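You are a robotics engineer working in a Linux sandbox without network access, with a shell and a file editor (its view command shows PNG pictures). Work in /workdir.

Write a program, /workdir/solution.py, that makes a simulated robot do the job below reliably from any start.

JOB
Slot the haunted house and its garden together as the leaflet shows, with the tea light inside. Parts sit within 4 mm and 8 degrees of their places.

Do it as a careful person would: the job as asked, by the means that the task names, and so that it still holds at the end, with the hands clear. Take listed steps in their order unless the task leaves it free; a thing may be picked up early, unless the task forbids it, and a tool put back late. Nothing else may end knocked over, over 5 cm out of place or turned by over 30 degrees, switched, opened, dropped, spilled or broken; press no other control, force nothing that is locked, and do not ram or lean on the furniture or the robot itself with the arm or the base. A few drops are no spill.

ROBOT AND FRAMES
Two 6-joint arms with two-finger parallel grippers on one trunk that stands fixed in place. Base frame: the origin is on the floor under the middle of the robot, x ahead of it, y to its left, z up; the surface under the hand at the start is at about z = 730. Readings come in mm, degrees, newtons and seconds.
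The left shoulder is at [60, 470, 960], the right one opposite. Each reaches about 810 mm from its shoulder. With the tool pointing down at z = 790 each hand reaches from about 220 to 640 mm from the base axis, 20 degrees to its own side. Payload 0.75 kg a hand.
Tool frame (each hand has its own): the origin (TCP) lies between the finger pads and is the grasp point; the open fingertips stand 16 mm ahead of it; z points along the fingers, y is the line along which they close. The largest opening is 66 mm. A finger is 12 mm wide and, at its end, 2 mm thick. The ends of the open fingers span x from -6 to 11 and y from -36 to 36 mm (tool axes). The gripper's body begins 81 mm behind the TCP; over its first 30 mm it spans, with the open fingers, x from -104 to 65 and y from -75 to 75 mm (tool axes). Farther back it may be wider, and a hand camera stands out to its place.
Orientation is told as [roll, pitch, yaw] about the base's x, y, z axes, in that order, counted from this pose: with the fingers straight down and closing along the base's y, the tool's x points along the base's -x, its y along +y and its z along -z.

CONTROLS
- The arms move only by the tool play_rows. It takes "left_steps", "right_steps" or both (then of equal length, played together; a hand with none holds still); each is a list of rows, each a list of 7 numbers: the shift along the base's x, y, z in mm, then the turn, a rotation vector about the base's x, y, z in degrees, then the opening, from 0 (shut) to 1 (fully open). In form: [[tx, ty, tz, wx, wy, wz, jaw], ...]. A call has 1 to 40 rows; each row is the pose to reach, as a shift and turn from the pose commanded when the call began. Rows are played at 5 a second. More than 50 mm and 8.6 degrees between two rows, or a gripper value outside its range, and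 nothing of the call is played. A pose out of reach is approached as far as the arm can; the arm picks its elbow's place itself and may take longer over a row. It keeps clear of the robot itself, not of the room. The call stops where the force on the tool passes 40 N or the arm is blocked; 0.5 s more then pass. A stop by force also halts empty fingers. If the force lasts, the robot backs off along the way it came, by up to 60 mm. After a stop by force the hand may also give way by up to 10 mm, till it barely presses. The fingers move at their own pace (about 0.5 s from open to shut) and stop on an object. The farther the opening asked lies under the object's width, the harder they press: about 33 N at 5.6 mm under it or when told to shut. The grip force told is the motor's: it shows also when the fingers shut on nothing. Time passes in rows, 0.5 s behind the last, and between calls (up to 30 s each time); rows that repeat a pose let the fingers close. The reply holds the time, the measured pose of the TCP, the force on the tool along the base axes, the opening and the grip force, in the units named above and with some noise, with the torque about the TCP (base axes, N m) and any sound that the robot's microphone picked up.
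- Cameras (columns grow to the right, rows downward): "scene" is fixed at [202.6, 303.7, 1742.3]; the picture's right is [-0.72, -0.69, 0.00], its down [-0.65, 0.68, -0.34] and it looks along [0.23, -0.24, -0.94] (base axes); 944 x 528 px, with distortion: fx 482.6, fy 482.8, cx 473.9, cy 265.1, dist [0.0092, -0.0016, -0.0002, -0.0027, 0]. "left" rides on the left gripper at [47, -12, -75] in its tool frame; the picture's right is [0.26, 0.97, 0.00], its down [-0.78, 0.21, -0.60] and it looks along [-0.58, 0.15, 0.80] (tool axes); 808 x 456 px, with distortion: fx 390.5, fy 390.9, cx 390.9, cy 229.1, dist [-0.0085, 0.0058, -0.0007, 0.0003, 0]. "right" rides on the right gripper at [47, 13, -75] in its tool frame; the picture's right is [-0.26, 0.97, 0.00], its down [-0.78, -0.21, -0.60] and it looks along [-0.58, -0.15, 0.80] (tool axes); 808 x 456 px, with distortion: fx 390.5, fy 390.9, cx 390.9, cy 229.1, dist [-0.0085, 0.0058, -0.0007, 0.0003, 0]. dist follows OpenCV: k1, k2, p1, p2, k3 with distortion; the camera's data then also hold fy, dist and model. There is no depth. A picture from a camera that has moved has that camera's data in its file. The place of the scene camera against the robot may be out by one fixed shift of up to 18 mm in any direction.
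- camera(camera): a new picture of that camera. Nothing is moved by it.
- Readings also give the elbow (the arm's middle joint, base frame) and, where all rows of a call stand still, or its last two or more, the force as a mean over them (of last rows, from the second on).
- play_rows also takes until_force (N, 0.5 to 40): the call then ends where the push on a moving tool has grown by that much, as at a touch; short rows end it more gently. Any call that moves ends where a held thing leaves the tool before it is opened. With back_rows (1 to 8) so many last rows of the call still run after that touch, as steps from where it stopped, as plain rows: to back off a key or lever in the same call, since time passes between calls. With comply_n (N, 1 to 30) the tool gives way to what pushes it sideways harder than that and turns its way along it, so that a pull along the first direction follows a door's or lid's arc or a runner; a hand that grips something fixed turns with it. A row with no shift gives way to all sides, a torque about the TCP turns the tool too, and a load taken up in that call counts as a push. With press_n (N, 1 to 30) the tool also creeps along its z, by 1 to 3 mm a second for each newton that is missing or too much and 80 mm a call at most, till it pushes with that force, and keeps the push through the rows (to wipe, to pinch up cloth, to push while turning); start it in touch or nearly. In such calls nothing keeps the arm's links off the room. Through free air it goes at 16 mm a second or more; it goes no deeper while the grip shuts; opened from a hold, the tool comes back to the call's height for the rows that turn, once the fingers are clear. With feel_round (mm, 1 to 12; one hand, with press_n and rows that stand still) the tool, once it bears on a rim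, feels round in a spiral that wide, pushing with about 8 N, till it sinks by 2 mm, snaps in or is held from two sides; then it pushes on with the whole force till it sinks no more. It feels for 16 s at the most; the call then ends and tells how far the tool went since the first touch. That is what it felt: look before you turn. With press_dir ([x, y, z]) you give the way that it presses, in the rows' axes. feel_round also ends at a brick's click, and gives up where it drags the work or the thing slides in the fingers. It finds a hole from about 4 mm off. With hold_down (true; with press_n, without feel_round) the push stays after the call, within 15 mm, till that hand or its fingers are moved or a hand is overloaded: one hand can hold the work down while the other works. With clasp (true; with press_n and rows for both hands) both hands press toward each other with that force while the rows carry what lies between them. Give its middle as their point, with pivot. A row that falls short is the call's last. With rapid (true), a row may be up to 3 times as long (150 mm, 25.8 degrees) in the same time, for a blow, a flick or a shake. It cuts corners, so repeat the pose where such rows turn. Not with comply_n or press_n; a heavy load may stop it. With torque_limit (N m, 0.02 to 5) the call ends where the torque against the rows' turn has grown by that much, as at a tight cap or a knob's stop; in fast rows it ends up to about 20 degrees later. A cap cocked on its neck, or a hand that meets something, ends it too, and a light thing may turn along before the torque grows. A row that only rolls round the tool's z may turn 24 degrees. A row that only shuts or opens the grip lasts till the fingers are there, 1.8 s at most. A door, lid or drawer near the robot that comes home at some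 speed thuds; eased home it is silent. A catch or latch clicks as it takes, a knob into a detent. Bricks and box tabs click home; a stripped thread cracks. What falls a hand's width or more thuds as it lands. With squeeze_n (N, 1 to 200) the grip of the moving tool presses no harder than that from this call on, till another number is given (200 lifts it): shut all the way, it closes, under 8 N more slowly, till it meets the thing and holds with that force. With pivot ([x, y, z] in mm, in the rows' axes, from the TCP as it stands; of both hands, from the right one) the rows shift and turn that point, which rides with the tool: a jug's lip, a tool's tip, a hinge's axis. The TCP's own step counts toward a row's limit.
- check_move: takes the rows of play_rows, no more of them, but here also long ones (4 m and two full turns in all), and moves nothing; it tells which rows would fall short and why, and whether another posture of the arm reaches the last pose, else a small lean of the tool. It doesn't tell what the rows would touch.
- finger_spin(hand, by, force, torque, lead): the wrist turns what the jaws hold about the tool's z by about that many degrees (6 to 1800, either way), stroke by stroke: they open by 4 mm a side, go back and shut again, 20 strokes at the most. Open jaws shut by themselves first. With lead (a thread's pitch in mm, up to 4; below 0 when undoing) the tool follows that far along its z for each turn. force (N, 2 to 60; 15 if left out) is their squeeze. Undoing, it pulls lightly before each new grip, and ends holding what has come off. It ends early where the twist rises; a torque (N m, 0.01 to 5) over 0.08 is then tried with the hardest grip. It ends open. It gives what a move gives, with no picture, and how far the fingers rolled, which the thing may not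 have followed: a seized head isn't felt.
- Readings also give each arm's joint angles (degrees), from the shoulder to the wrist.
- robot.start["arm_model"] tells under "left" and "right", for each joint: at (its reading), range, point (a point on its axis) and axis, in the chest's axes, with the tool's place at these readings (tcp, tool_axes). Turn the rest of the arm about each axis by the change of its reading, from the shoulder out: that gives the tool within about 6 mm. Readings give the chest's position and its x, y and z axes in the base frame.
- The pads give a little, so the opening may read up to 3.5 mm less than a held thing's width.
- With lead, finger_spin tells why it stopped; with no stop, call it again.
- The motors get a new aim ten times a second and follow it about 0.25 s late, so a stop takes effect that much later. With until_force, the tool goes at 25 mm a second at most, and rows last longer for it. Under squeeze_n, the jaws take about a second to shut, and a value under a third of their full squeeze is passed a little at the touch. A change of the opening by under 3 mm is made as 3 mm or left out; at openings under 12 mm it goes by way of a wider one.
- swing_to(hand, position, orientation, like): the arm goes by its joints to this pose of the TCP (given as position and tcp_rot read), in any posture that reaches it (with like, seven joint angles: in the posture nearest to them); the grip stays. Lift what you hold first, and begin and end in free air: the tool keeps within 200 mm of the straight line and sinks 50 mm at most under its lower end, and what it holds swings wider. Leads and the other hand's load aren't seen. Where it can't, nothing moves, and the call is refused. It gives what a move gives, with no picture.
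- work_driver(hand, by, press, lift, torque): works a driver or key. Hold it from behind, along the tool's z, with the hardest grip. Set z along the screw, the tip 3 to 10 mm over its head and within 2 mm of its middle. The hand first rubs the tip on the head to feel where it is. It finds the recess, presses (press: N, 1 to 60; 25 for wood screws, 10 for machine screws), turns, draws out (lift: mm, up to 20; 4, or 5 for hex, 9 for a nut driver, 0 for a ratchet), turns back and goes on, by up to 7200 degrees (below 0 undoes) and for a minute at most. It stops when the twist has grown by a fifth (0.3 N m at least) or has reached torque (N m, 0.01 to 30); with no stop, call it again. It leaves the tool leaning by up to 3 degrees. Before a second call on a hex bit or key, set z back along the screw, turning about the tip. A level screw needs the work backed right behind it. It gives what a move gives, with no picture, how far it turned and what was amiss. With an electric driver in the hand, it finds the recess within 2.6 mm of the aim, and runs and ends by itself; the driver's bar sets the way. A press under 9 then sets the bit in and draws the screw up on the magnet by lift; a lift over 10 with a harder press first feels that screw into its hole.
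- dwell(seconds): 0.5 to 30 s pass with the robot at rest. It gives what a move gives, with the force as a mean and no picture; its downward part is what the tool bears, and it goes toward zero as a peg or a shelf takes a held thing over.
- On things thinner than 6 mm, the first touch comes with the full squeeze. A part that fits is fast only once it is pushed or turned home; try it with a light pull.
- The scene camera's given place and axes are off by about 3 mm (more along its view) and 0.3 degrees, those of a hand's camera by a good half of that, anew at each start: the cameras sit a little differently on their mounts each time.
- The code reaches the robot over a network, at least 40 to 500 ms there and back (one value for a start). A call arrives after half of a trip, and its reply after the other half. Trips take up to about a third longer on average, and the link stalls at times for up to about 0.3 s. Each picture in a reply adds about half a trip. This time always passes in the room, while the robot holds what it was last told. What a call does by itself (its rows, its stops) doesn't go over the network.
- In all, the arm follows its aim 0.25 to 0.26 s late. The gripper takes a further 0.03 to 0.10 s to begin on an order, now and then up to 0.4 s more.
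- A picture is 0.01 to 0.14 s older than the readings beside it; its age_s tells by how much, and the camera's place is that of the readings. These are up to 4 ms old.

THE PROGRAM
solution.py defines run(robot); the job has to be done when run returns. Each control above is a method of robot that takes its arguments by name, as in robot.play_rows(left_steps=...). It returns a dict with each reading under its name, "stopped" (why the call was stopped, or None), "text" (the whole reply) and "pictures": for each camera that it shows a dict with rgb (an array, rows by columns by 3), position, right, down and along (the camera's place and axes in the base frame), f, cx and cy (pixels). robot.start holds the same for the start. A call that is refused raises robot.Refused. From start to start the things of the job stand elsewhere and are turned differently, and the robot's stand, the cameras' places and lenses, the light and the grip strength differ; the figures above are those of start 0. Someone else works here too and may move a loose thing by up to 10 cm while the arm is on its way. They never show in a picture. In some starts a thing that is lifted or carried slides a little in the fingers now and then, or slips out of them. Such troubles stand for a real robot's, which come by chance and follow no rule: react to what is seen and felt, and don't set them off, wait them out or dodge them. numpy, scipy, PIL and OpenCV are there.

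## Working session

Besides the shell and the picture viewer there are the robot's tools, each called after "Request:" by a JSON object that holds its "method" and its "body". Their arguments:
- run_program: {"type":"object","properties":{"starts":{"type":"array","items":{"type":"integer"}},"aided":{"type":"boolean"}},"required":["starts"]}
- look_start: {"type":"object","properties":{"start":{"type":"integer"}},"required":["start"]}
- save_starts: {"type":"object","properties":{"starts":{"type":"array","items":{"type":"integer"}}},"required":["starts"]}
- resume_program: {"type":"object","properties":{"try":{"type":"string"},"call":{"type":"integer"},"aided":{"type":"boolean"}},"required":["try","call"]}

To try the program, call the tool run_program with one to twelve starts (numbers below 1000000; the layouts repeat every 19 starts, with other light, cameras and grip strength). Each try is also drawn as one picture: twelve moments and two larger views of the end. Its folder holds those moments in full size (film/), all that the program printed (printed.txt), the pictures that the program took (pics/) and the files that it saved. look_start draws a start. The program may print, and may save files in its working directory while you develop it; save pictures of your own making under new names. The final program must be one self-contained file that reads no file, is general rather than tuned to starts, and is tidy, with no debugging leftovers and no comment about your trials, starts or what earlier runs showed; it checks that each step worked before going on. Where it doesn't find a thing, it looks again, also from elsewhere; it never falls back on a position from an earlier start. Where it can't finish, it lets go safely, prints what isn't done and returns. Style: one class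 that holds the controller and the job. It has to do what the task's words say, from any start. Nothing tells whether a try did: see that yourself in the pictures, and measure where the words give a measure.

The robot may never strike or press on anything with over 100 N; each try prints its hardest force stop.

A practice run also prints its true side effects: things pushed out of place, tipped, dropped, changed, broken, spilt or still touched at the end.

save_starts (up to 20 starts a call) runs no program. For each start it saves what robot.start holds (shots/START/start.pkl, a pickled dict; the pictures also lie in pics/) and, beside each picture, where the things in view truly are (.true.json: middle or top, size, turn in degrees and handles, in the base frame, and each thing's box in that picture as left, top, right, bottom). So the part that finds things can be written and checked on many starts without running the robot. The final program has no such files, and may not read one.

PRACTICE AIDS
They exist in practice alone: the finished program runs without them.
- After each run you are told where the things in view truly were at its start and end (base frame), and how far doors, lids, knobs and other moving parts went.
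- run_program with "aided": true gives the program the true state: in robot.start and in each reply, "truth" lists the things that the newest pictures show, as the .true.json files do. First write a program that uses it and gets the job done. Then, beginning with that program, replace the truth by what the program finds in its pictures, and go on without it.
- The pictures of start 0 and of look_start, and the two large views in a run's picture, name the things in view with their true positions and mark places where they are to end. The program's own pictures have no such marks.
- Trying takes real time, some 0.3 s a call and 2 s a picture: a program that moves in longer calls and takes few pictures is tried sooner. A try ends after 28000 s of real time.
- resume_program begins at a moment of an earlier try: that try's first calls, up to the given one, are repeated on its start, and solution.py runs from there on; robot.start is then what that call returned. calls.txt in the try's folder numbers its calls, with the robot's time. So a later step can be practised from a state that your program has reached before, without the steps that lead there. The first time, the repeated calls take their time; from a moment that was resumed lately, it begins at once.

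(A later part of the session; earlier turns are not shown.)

```bash
cd /workdir; wc -l src/*.py; cat dev/conf.json; cat src/e_space.py
```

```text
   128 src/a_geom.py
   101 src/b_arm.py
   302 src/c_shapes.py
   319 src/d_vision.py
   262 src/e_space.py
   540 src/f_job.py
   214 src/g_job.py
   548 src/h_job.py
  2414 total
{"keep":false,"maxfail":4}
# ---------------------------------------------------------- parts and grasps

ROOMY, LIFT, HOVER = 60.0, 30.0, 13.0
BOARDS = ("base", "rack", "leaflet")


def distance_to(model, points):
    """About how far points of a model's frame lie outside it."""
    points = points.astype(np.float32)
    gaps = [functools.reduce(np.maximum, (points @ plane[:3] + plane[3]
                                          for plane in planes.astype(np.float32)))
            for planes in model.blocks]
    if model.sheet is not None:
        beside = -on_sheet(model.sheet, points[..., 0], points[..., 2])
        gaps.append(np.hypot(np.maximum(np.abs(points[..., 1]) - CARD / 2, 0), np.maximum(beside, 0)))
    return functools.reduce(np.minimum, gaps)


def gaps_between(model, poses, obstacles, enough=ROOMY):
    """For each pose of a model, its distance from the nearest obstacle, up to enough."""
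    gaps = np.full(len(poses), float(enough))
    for obstacle in obstacles:
        relative = inverse(world(obstacle)) @ poses
        distance = distance_to(obstacle.shape, carry(relative, model.middle[None])[:, 0])
        near = np.flatnonzero((distance < model.radius + gaps) & (gaps > 0))
        for chunk in np.array_split(near, 1 + len(near) // 200) if len(near) else ():
            distance = distance_to(obstacle.shape, carry(relative[chunk], model.centres))
            bound = np.minimum(gaps[chunk], (distance + model.reaches).min(1))
            rows, bunches = np.nonzero(distance - model.reaches < bound[:, None])
            found = distance_to(obstacle.shape, carry(relative[chunk[rows]], model.bunches[bunches]))
            np.minimum.at(gaps, chunk[rows], (found - model.paddings[bunches]).min(-1))
    return gaps


def floor_at(z):
    below = Record(blocks=[np.array([[0, 0, 1, 0]])], sheet=None)
    return frame("floor", None, shift(z * Z), shape=below)


STAND = frame("stand", shape=Record(blocks=[np.array([[1, 0, 0, -180], [0, 0, 1, -840]])], sheet=None))


def crowding(hands, rise, opening, obstacles):
    """A cost for how near a gripper comes to things as it rises from each pose."""
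    gaps = np.full(len(hands), 11.5)
    for height in np.linspace(0, rise, 2 + int(rise / 25)):
        free = gaps > 0
        gaps[free] = np.minimum(gaps[free], gaps_between(
            gripper(opening), shift(height * Z) @ hands[free], obstacles, 11.5))
    return np.where(gaps > 0, 12 / (np.abs(gaps) + 0.5) - 1, np.inf)


def awkwardness(side, hands, rise):
    """A cost for an arm's postures as it rises from each pose."""
    low, high = (strain(joints_for(side, shift(height * Z) @ hands)) for height in (0, rise))
    return low + 0.3 * high + (angle_between(hands[:, :3, 2], -Z) / 50) ** 2


def varied(poses, costs, count):
    """The indices of the cheapest poses, leaving out those much like a cheaper one."""
    order = np.argsort(costs)[:np.isfinite(costs).sum()]
    cells = np.c_[poses[order, :3, 3] / 10, poses[order, :3, 2] * 5, poses[order, :3, 0]].round()
    return order[np.sort(np.unique(cells, axis=0, return_index=True)[1])][:count]


def grasps_at(points, yaws, bite, leans=np.arange(0, 360, 5)):
    """Tool poses round closing axes that pass through points; the tips reach bite beyond."""
    approach = turn(Y, leans) @ TOOL_DOWN @ shift((-2.5, 0, bite - FINGERTIP))
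    axes = shift(np.array(points, float))[:, None] @ turn(Z, np.array(yaws, float))
    return (axes[:, :, None] @ approach).reshape(-1, 4, 4)


def style(width, grasps, costs=0, slack=16, squeeze=200, pinch=False, weak=False):
    """A way to hold a thing that is so wide between the fingers: its grasps, and their costs.
    A weak one will do to carry the thing, but not to work it into its place."""
    return Record(width=width, grasps=grasps, costs=costs + np.zeros(len(grasps)), pinch=pinch,
                  opening=min(FULL_OPENING, round(width + slack)), snug=round(width + 5),
                  squeeze=squeeze, weak=weak or pinch)


def by_faces(model):
    """The grasps by a card's faces that keep enough of it between the pads, even if it sags."""
    pitch = max(4.0, model.radius / 12)
    points = grid(np.arange(-13, 14) * pitch, [0], np.arange(-4, 115, pitch))
    grasps = grasps_at(points[on_sheet(model.sheet, points[:, 0], points[:, 2]) > 1], [0], 5)

    def covered(across, along, sag=0):
        spots = carry(grasps, grid(across, [0], along))
        return (on_sheet(model.sheet, spots[..., 0], spots[..., 2] + sag) > 0).mean(1)

    pads, sagged = (covered((-2.5, 2.5, 7.5), range(-3, 16, 3), sag) for sag in (0, 12))
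    good = ((pads > 0.48) & (covered((-2.5, 2.5, 7.5), (10, 14)) > 0.8)
            & (covered([2.5], (-10, -30)) == 0))
    centres = carry(grasps, [(2.5, 0, 8)])[:, 0]
    costs = (5 * (1 - pads) ** 2 + 2 * (1 - sagged) ** 2 + length(centres - model.middle) / 80
             + (centres[:, 0] / 22) ** 2)
    return style(CARD, grasps[good], costs[good])


def by_edges(model):
    """The gentle pinches by two edges that lift a card where it lies flat: a style for each width."""
    leans, across, along = np.arange(-45, 46, 15), np.arange(-6, 7, 2), np.arange(-90, 90, 0.5)
    raised = np.tile(6 * np.abs(np.sin(np.radians(leans))), 2)[:, None] * Z
    hands, found = shift(raised) @ grasps_at([-CARD / 2 * Z], (0, 180), 0, leans), {}
    for angle, offset in grid(np.arange(0, 180, 15), np.arange(-51, 52, 3)):
        strip = shift(model.middle) @ turn(X, 90) @ turn(Z, angle) @ shift(offset * X)
        points = carry(strip, grid(across, along, [0]))
        inside = (on_sheet(model.sheet, points[:, 0], points[:, 2]) > 0).reshape(len(across), -1)
        ends = np.flatnonzero(np.diff(inside.any(0)))
        for first, last in itertools.product(ends[::2], ends[1::2]):
            width, bearing = 3 * round((last - first) / 6), inside[:, (first + 2, last - 1)]
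            opposed = across[bearing.all(1)]
            if 9 <= width < FULL_OPENING and len(opposed) and abs(opposed.mean()) < 4.5:
                cost = (6 - 3 * bearing.mean() + abs(opposed.mean()) / 4 + abs(offset) / 15
                        + max(0, width - 52) / 4)
                middle = strip @ shift((along[first] + along[last] + 0.5) / 2 * Y)
                found.setdefault(width, []).append((middle @ hands, np.full(len(hands), cost)))
    return [style(width, *map(np.concatenate, zip(*pinches)), squeeze=6, pinch=True)
            for width, pinches in found.items()]


def straddling(hand, style):
    """The poses by which open fingers come down on the ground at both sides of a flat card. Where
    it barely fits between them, one comes down first and pushes it clear of the other."""
    aside = max(0, 5.5 - (style.opening - style.width) / 2)
    stages = [(aside, 7, 1), (aside, -1.5, 1), (-aside, -1.5, 1), (-aside, -3, 0), (-aside, -3, 0)]
    sideways, heights, tilts = staged(stages, (0, 7, 14, 20, 22)).T
    leaning = about((0, style.opening / 2, FINGERTIP), turn(X, 1.3 * aside * tilts))
    return shift(heights[:, None] * Z) @ hand @ shift(sideways[:, None] * Y) @ leaning


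def toe_of(model):
    """The outer corner of a card's tabs; None if it has none."""
    foot = np.abs(model.cloud[model.cloud[:, 2] < 1 - TAB, 0]).max(initial=0)
    return (foot, CARD / 2, -TAB) if foot else None


def nesting(toe, corner, sweep=1.0):
    """The poses over its hole's rim by which a block, tilted on to one toe, comes down inside the
    hole, slides into that corner of it, and rights itself."""
    inset, overrun = sweep * np.outer((-4, 2.7), corner)
    stages = [(0, 0, HOVER, 0), (*inset, 3, 7), (*inset, -2.5, 7), (*overrun, -2.7, 7),
              (*overrun / 2, -5, 3), (0, 0, -6, 0)]
    steps = staged(stages, (0, 6, 11, 19, 26, 30))
    tilts = turn(X, -steps[:, 3] * corner[1]) @ turn(Y, steps[:, 3] * corner[0])
    return shift(steps[:, :3]) @ about(np.multiply(toe, (*corner, 1)), tilts)


def resting(model, tilt, key):
    """How a thing rests on a level top after a tilt, and the colour that gives it away there."""
    pose = moved((0, 0, 0, *tilt))
    pivot = carry(pose, key.point if key else model.middle)
    return shift(-np.r_[pivot[:2], carry(pose, model.cloud)[:, 2].min()]) @ pose, key


def kind(model, turns, styles=(), toe=None, key=None, falls=()):
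    """What things of one kind share: they look alike after each of so many turns about their z,
    are held in those styles, the usual one first, have a foot with that toe to go into a hole,
    and may lie tilted in those ways after a fall."""
    return Record(shape=model, turns=turn(Z, np.arange(turns) * 360 / turns), styles=styles,
                  toe=toe, key=key, rests=[resting(model, 0 * Z, key)],
                  falls=[resting(model, tilt, key) for tilt in falls])


def part_kind(model, turns, styles, *traits, **more):
    """A kind, without the grasps in which the open gripper would touch the part itself."""
    for way in styles:
        gaps = gaps_between(gripper(way.opening), way.grasps, [frame("part", shape=model)], 8)
        free = gaps > (min(2, (way.opening - way.width) / 2 - 1.5) if way.pinch else 5)
        way.grasps, way.costs = way.grasps[free], way.costs[free]
    return kind(model, turns, [way for way in styles if len(way.grasps)], *traits, **more)


def card_kind(model):
    key = key_colour(model.colour, model.middle[2], model.radius / 2, 0.2)
    found = part_kind(model, 2, [by_faces(model), *by_edges(model)], toe_of(model), key, [90 * X])
    found.rests = []
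    return found


def kinds():
    def stacked(width, heights, bite, yaws=(0,), cost=0, rising_cost=0, **more):
        grasps = grasps_at([(0, 0, z) for z in heights], yaws, bite)
        costs = cost + rising_cost * (np.array(heights) - heights[0])
        return [style(width, grasps, np.repeat(costs, len(grasps) // len(heights)), **more)]

    leans = np.arange(-40, 41, 5)
    rims = np.vstack([grasps_at([(-142.25, 50, -1.5)], (90, 270), 3.5, leans),
                      grasps_at([(-116, 84.25, -1.5)], (0, 180), 3.5, leans)])
    found = {
        **{name: card_kind(model) for name, model in cards().items()},
        "tea light": part_kind(tea_light(), 24, stacked(36, (12, 14), 5, rising_cost=0.35),
                               (12.7, 12.7, 0), falls=[90 * Y]),
        "roof": part_kind(roof(), 2, stacked(20, (66, 70, 74, 78), 8, (0, 90), rising_cost=0.15),
                          key=key_colour(BRICK, 78, 8, 0.5), falls=[90 * X, 118 * Y]),
        "tower": part_kind(tower(), 4, stacked(36, range(20, 105, 12), 9), (18, 18, 0)),
        "cap": part_kind(cap(), 4, stacked(43.2, (6, 8), 6, squeeze=15)
                         + stacked(27, [32], 2, cost=5, squeeze=8, weak=True), (13, 13, -9),
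                         key_colour(ORANGE, 25, 12, 0.4), [52 * Y, 113 * Y]),
        "base": kind(garden(), 1, [style(15.5, rims, slack=30)], key=key_colour(GREEN, 0, 70, 0.25)),
        "rack": kind(slab(82.5, 120.5, WOOD, GRAIN), 2, key=key_colour(WOOD, 0, 60, 0.4)),
        "leaflet": kind(leaflet(), 1)}
    found["tower"].rests.append(resting(tower(), 90 * Y, key_colour(YELLOW, 66, 36, 0.015)))
    return found


def is_card(thing):
    return thing.shape.sheet is not None


def lies_flat(thing):
    return is_card(thing) and abs(world(thing)[2, 1]) > 0.5


def give_of(part, pose, seated):
    """How a grasp may be off a part's true pose: a card leans in its slot, a loose solid
    swivels in the closing fingers."""
    if is_card(part) and abs(pose[2, 1]) < 0.5:
        return about(-TAB / 2 * Z, turn(X, np.array([0, -2.5, 2.5])))
    return turn(Z, np.array([0.0] if seated or len(part.kind.turns) != 4 else [0, -14, 14]))


def reach_costs(part):
    """Roughly, how awkward it is for each arm to take a part from above."""
    hands = world(part) @ part.kind.turns[:, None] @ part.kind.styles[0].grasps[::5]
    hands = hands[hands[..., 2, 2] < -0.55]
    return [awkwardness(side, hands, LIFT).min(initial=99) for side in MIRROR]


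def at(x, y, z, yaw=0):
    return shift((x, y, z)) @ turn(Z, yaw)


def step(name, on, place, depth, guide=None, slides=False, hug=0 * Z, numbers=itertools.count()):
    """A part, what it is set on, its place there, and how far it goes into that place. It may be
    guided there by a part that it crosses, be free to slide along the roof's ridge, or hug an
    edge that leads it into its slit."""
    return Record(name=name, on=on, place=place, depth=depth, guide=guide, slides=slides, hug=hug,
                  number=next(numbers))


LEAFLET = [
    step("tea light", "base", at(-15, 38, -4), 4),
    step("window wall", "base", at(-15, 72, 0), TAB),
    step("door wall", "base", at(-15, 4, 0), TAB),
    step("side wall", "base", at(-57, 38, 0, 90), 62, hug=2 * X),
    step("side wall", "base", at(27, 38, 0, 90), 62, hug=-2 * X),
    step("roof", "base", at(-15, 38, 55.5), 12, slides=True),
    step("bat", "roof", at(0, 0, 84.4), TAB, slides=True),
    step("tower", "base", at(-116, 50, -10), 10),
    step("cap", "tower", at(0, 0, 114), 9),
    step("black tree", "base", at(98, 52, 0), TAB),
    step("brown tree", "base", at(98, 52, 0, 90), 102, guide="black tree"),
    step("gravestone", "base", at(56, -38, 0), TAB),
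    step("gravestone", "base", at(116, -38, 0), TAB),
    step("pumpkin", "base", at(-62, -38, 0), TAB),
    step("ghost", "base", at(-118, -38, 0), TAB),
    step("fence", "base", at(-95, -82, 0), TAB),
    step("fence", "base", at(84, -82, 0), TAB),
]
```

```bash
cd /workdir; cat src/g_job.py
```

```text
    # ---- choosing grasps

    def holds(self, part, pose, style, task=None):
        """For each arm: what the grasps of a style cost for lifting a part from a pose, or for
        setting it there in a task, and how the part is best turned for each. Infinite where the
        arm can't."""
        gives = give_of(part, pose, bool(task))
        twists = (part.kind.turns[:, None] @ gives).reshape(-1, 4, 4)
        rise, opening = (task.depth + HOVER, style.snug) if task else (LIFT, style.opening)
        ground = min(self.mat, carry(pose, part.shape.cloud)[:, 2].min())
        obstacles = [floor_at(ground)] + self.obstacles(part)[1:]
        costs = np.full((2, len(twists), len(style.grasps)), np.inf)
        for k, twist in enumerate(() if task and task.depth and style.weak else twists):
            hands = shift(7 * style.pinch * Z) @ pose @ twist @ style.grasps
            for arm, own in zip(self.arms, costs):
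                own[k] = awkwardness(arm.side, hands, rise) + 2 * bool(k % len(gives))
            near = costs[:, k].min(0) < costs[:, :k].min(1, initial=np.inf).max(0)
            costs[:, k, near] += crowding(hands[near], max(rise, LIFT), opening, obstacles)
            costs[:, k, ~near] = np.inf
        return {arm.side: Record(costs=own.min(0), twists=twists[own.argmin(0)])
                for arm, own in zip(self.arms, costs)}

    def as_held(self, arm):
        """An arm's style, with the one grasp that it has."""
        grasps = inverse(self.in_hand(arm))[None]
        return Record(**{**vars(arm.style), "grasps": grasps, "costs": np.zeros(1)})

    def starts(self, part):
        """For each arm and style: the costs of the grasps with which a part's way may begin."""
        holder = self.holder_of(part)
        if holder:
            return [Record(arm=holder, style=self.as_held(holder), costs=np.zeros(1),
                           twists=np.eye(4)[None])]
        return [Record(arm=arm, style=style, costs=hold.costs + style.costs, twists=hold.twists)
                for style in part.kind.styles if lies_flat(part) or not style.pinch
                for arm, hold in zip(self.arms, self.holds(part, world(part), style).values())]

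    def meeting_place(self, giver, part, held_by, taken_by):
        """The giver's posture for passing a part over in free air; None where there is none."""
        taker, tries = giver.other, 5000
        poses = shift(self.random.uniform((280, -110, 950), (460, 110, 1090), (tries, 3)))
        poses[:, :3, :3] = Rotation.random(tries, self.random).as_matrix()
        postures = [joints_for(arm.side, poses @ grasp @ back)
                    for back in (np.eye(4), BACKED_OFF)
                    for arm, grasp in ((giver, held_by), (taker, taken_by))]
        costs = sum(strain(joints) + np.abs(joints[:, 3:]).sum(1) / 300 for joints in postures)
        for k in np.argsort(costs)[:min(12, np.isfinite(costs).sum())]:
            giving, taking = self.bodies(giver, postures[0][k]), self.bodies(taker, postures[1][k])
            gaps = [gaps_between(body.shape, body.local[None], self.obstacles(part) + others)[0]
                    for body, others in zip(giving + taking, (taking[1:], taking, [], []))]
            if min(gaps) > 30:
                return postures[0][k]
        return None

    def plan_handover(self, part, start, onward):
        """The cheapest pair of grasps that both hands can have on a part at once."""
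        usual, turns, best = part.kind.styles[0], part.kind.turns, Record(cost=np.inf)
        usable = varied(usual.grasps, onward, 250)
        takes = (turns[:, None] @ usual.grasps[usable]).reshape(-1, 4, 4)
        for k in varied(start.style.grasps, start.costs, 600):
            grasp = start.style.grasps[k]
            totals = start.costs[k] + np.tile(onward[usable], len(turns)) + DETOUR
            totals += np.maximum(0, 130 - angle_between(takes[:, :3, 2], grasp[:3, 2])) / 30
            hopeful = np.flatnonzero((totals < best.cost - 0.3)
                                     & (length(takes[:, :3, 3] - grasp[:3, 3]) > 22))
            holder = [frame("gripper", None, grasp, shape=gripper(start.style.opening))]
            gaps = gaps_between(gripper(usual.opening), takes[hopeful], holder, 14)
            totals = np.where(gaps > 4, totals[hopeful] + (14 - gaps) ** 2 / 25, np.inf)
            if totals.min(initial=np.inf) < best.cost - 0.3:
                take = takes[hopeful[totals.argmin()]]
                posture = self.meeting_place(start.arm, part, grasp, take)
                if posture is not None:
                    best = Record(cost=totals.min(), start=start, index=k, take=take, posture=posture)
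        return best

    def free_spots(self, part):
        """Poses in which a solid part could stand: on the lawn, or on the mat between things."""
        foot, base = -part.shape.cloud[:, 2].min(), world(self.base)
        others = [thing for thing in self.obstacles(part)[1:] if thing is not self.base]
        lawn = grid(np.arange(-100, 101, 25), np.arange(-60, 61, 30), [foot])
        lawn = shift(carry(base, lawn[length(lawn[:, :2] - (-116, 50)) > 55]))
        homes = np.array([thing.home[:2, 3] for thing in self.things if thing.name != "leaflet"])
        pairs, shares = self.random.choice(homes, (2, 400)), self.random.uniform(0.2, 0.8, (400, 1))
        mat = shift(np.c_[shares * pairs[0] + (1 - shares) * pairs[1], np.full(400, self.mat + foot)])
        for spots, near in ((lawn, others), (mat, others + [self.base])):
            spots = spots @ turn(Z, self.random.uniform(0, 360, len(spots)))
            spots = spots[gaps_between(part.shape, spots, near) > 14]
            yield from sorted(spots, key=lambda spot: length(spot[:2, 3] - (300, 0)))[:20]

    def stopovers(self, part, task):
        """Tasks that put a part down on its way; a card can only wait in a fence's empty slot."""
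        if not is_card(part):
            return [step(part.name, "base", inverse(world(self.base)) @ spot, 0)
                    for spot in self.free_spots(part)]
        return [other for other in LEAFLET
                if other.name == "fence" and other is not task and other.number not in self.set_parts
                and part.kind.toe and part.kind.toe[0] < 26]

    def plan_stopover(self, part, start, onward, task):
        """The cheapest spot at which to put a part down, to take it anew."""
        best = Record(cost=np.inf)
        for stop in self.stopovers(part, task):
            spot = self.goal_of(stop)
            there = self.holds(part, spot, start.style, stop)[start.arm.side].costs
            there = there + start.costs + (2 if is_card(part) else 1.5) * DETOUR
            if there.min() < best.cost:
                cost = there.min() + min((hold.costs + onward[side]).min() for side, hold
                                         in self.holds(part, spot, part.kind.styles[0]).items())
                if cost < best.cost:
                    best = Record(cost=cost, start=start, index=there.argmin(), task=stop)
        return best

    def plan(self, part, task):
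        """The cheapest way on for a part: straight to its place, by a handover or by a stopover.
        A way gets dearer each time that it is tried in vain with the present grip."""
        def offer(way, option):
            option.way = way
            option.cost += DETOUR / 2 * self.tries[way] ** 2 * bool(self.holder_of(part))
            options.append(option)

        usual, goal, options = part.kind.styles[0], self.goal_of(task), []
        settings = self.holds(part, goal, usual, task)
        onward = {side: usual.costs + hold.costs for side, hold in settings.items()}
        starts = sorted(self.starts(part), key=lambda start: start.costs.min())
        for start in starts:
            own = settings if start.style is usual else self.holds(part, goal, start.style, task)
            costs = start.costs + own[start.arm.side].costs
            offer("straight", Record(cost=costs.min(), start=start, index=costs.argmin(), task=task))
        for start in starts:
            arm, least = start.arm, start.costs.min() + DETOUR
            passed = np.minimum(onward[arm.other.side],
                                usual.costs + onward[arm.side].min() + DETOUR)
            if least + passed.min() < min(option.cost for option in options):
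                offer("handover", self.plan_handover(part, start, passed))
            if least + DETOUR < min(option.cost for option in options):
                offer("stopover", self.plan_stopover(part, start, onward, task))
        return min(options, key=lambda option: option.cost)

    def named(self, name):
        return next(thing for thing in self.things if thing.name == name)

    def goal_of(self, task):
        return world(self.named(task.on)) @ task.place

    def ideal_of(self, task):
        """A task's goal if all beneath it stood just as the leaflet shows."""
        beneath = [other for other in LEAFLET if other.name == task.on]
        return (self.ideal_of(beneath[0]) if beneath else world(self.base)) @ task.place

    # ---- choosing where the boards should lie

    def loose_parts(self):
        return [thing for thing in self.things
                if thing.parent is None and thing.name not in BOARDS]

    def board_moves(self, board, turns):
        """The poses near a board's first one that it can slide to, each with its cost."""
        spots = [0 * Z] + [reach * turn(Z, yaw)[:3, 0] for reach in (NUDGE / 2, NUDGE)
                           for yaw in range(0, 360, 30)]
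        poses = shift(np.array(spots))[:, None] @ board.home @ turn(Z, np.array(turns, float))
        others = [thing for thing in self.things if thing.name in BOARDS and thing is not board]
        least = min(3, gaps_between(board.shape, board.local[None], others)[0] - 1)
        for pose in poses.reshape(-1, 4, 4):
            way, size = between(board.local, pose, (0.3, 0.6, 1)), step_of(inverse(board.local) @ pose)
            if gaps_between(board.shape, way, others).min() > least:
                pushes = gaps_between(board.shape, way, self.loose_parts()).min() < 2
                yield pose, DETOUR * (1 + pushes) + length(size[:3]) / 20 + abs(size[5]) / 8

    def demands_on_base(self):
        """For each step of the leaflet: the hand's poses over the base that it could be done
        with, their costs, and what fetching the part would add for each arm."""
        built = [frame("base", shape=self.base.shape)]
        for task in LEAFLET:
            part = self.new_thing(task.name)
            part.local = next(thing.local for thing in built if thing.name == task.on) @ task.place
            gives, usual = give_of(part, part.local, True), part.kind.styles[0]
            hands = part.local @ part.kind.turns[:, None, None] @ gives[:, None] @ usual.grasps
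            costs = usual.costs + 2 * (np.arange(len(gives)) > 0)[:, None] + 0 * hands[..., 0, 0]
            hands, costs = hands[hands[..., 2, 2] < -0.3], costs[hands[..., 2, 2] < -0.3]
            costs += crowding(hands, task.depth + HOVER, usual.snug, built + [floor_at(-SLAB)])
            some = varied(hands, costs, 300)
            fetch = np.minimum(DETOUR, reach_costs(self.named(task.name)))
            yield hands[some], costs[some], task.depth + HOVER, fetch - fetch.min()
            built.append(part)

    def best_base_pose(self):
        """Where the base lets the arms reach all its slots best; None if that is where it lies."""
        demands = list(self.demands_on_base())

        def cost(move):
            pose, effort = move
            return effort + sum(
                min((costs + awkwardness(side, pose @ hands, rise)).min(initial=40) + extra
                    for side, extra in zip(MIRROR, fetch)) for hands, costs, rise, fetch in demands)

        pose, effort = min([(self.base.local, 0), *self.board_moves(self.base, range(-24, 25, 12))], key=cost)
        return pose if effort else None

    def best_rack_pose(self, rack, part, task, cost):
        """A pose for a rack that makes a part in it or behind it easier to fetch, or None."""
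        def promise(move):
            rack.local, effort = move
            if part.parent is not rack:
                return effort - length(world(part)[:3, 3] - rack.local[:3, 3]) / 4
            return effort + 2 * min(reach_costs(part))

        pose, best = rack.local, None
        for rack.local, effort in sorted(list(self.board_moves(rack, (-15, 0, 15))), key=promise)[:3]:
            total = self.plan(part, task).cost + effort / 2
            if total < cost:
                best, cost = rack.local, total
        rack.local = pose
        return best
```

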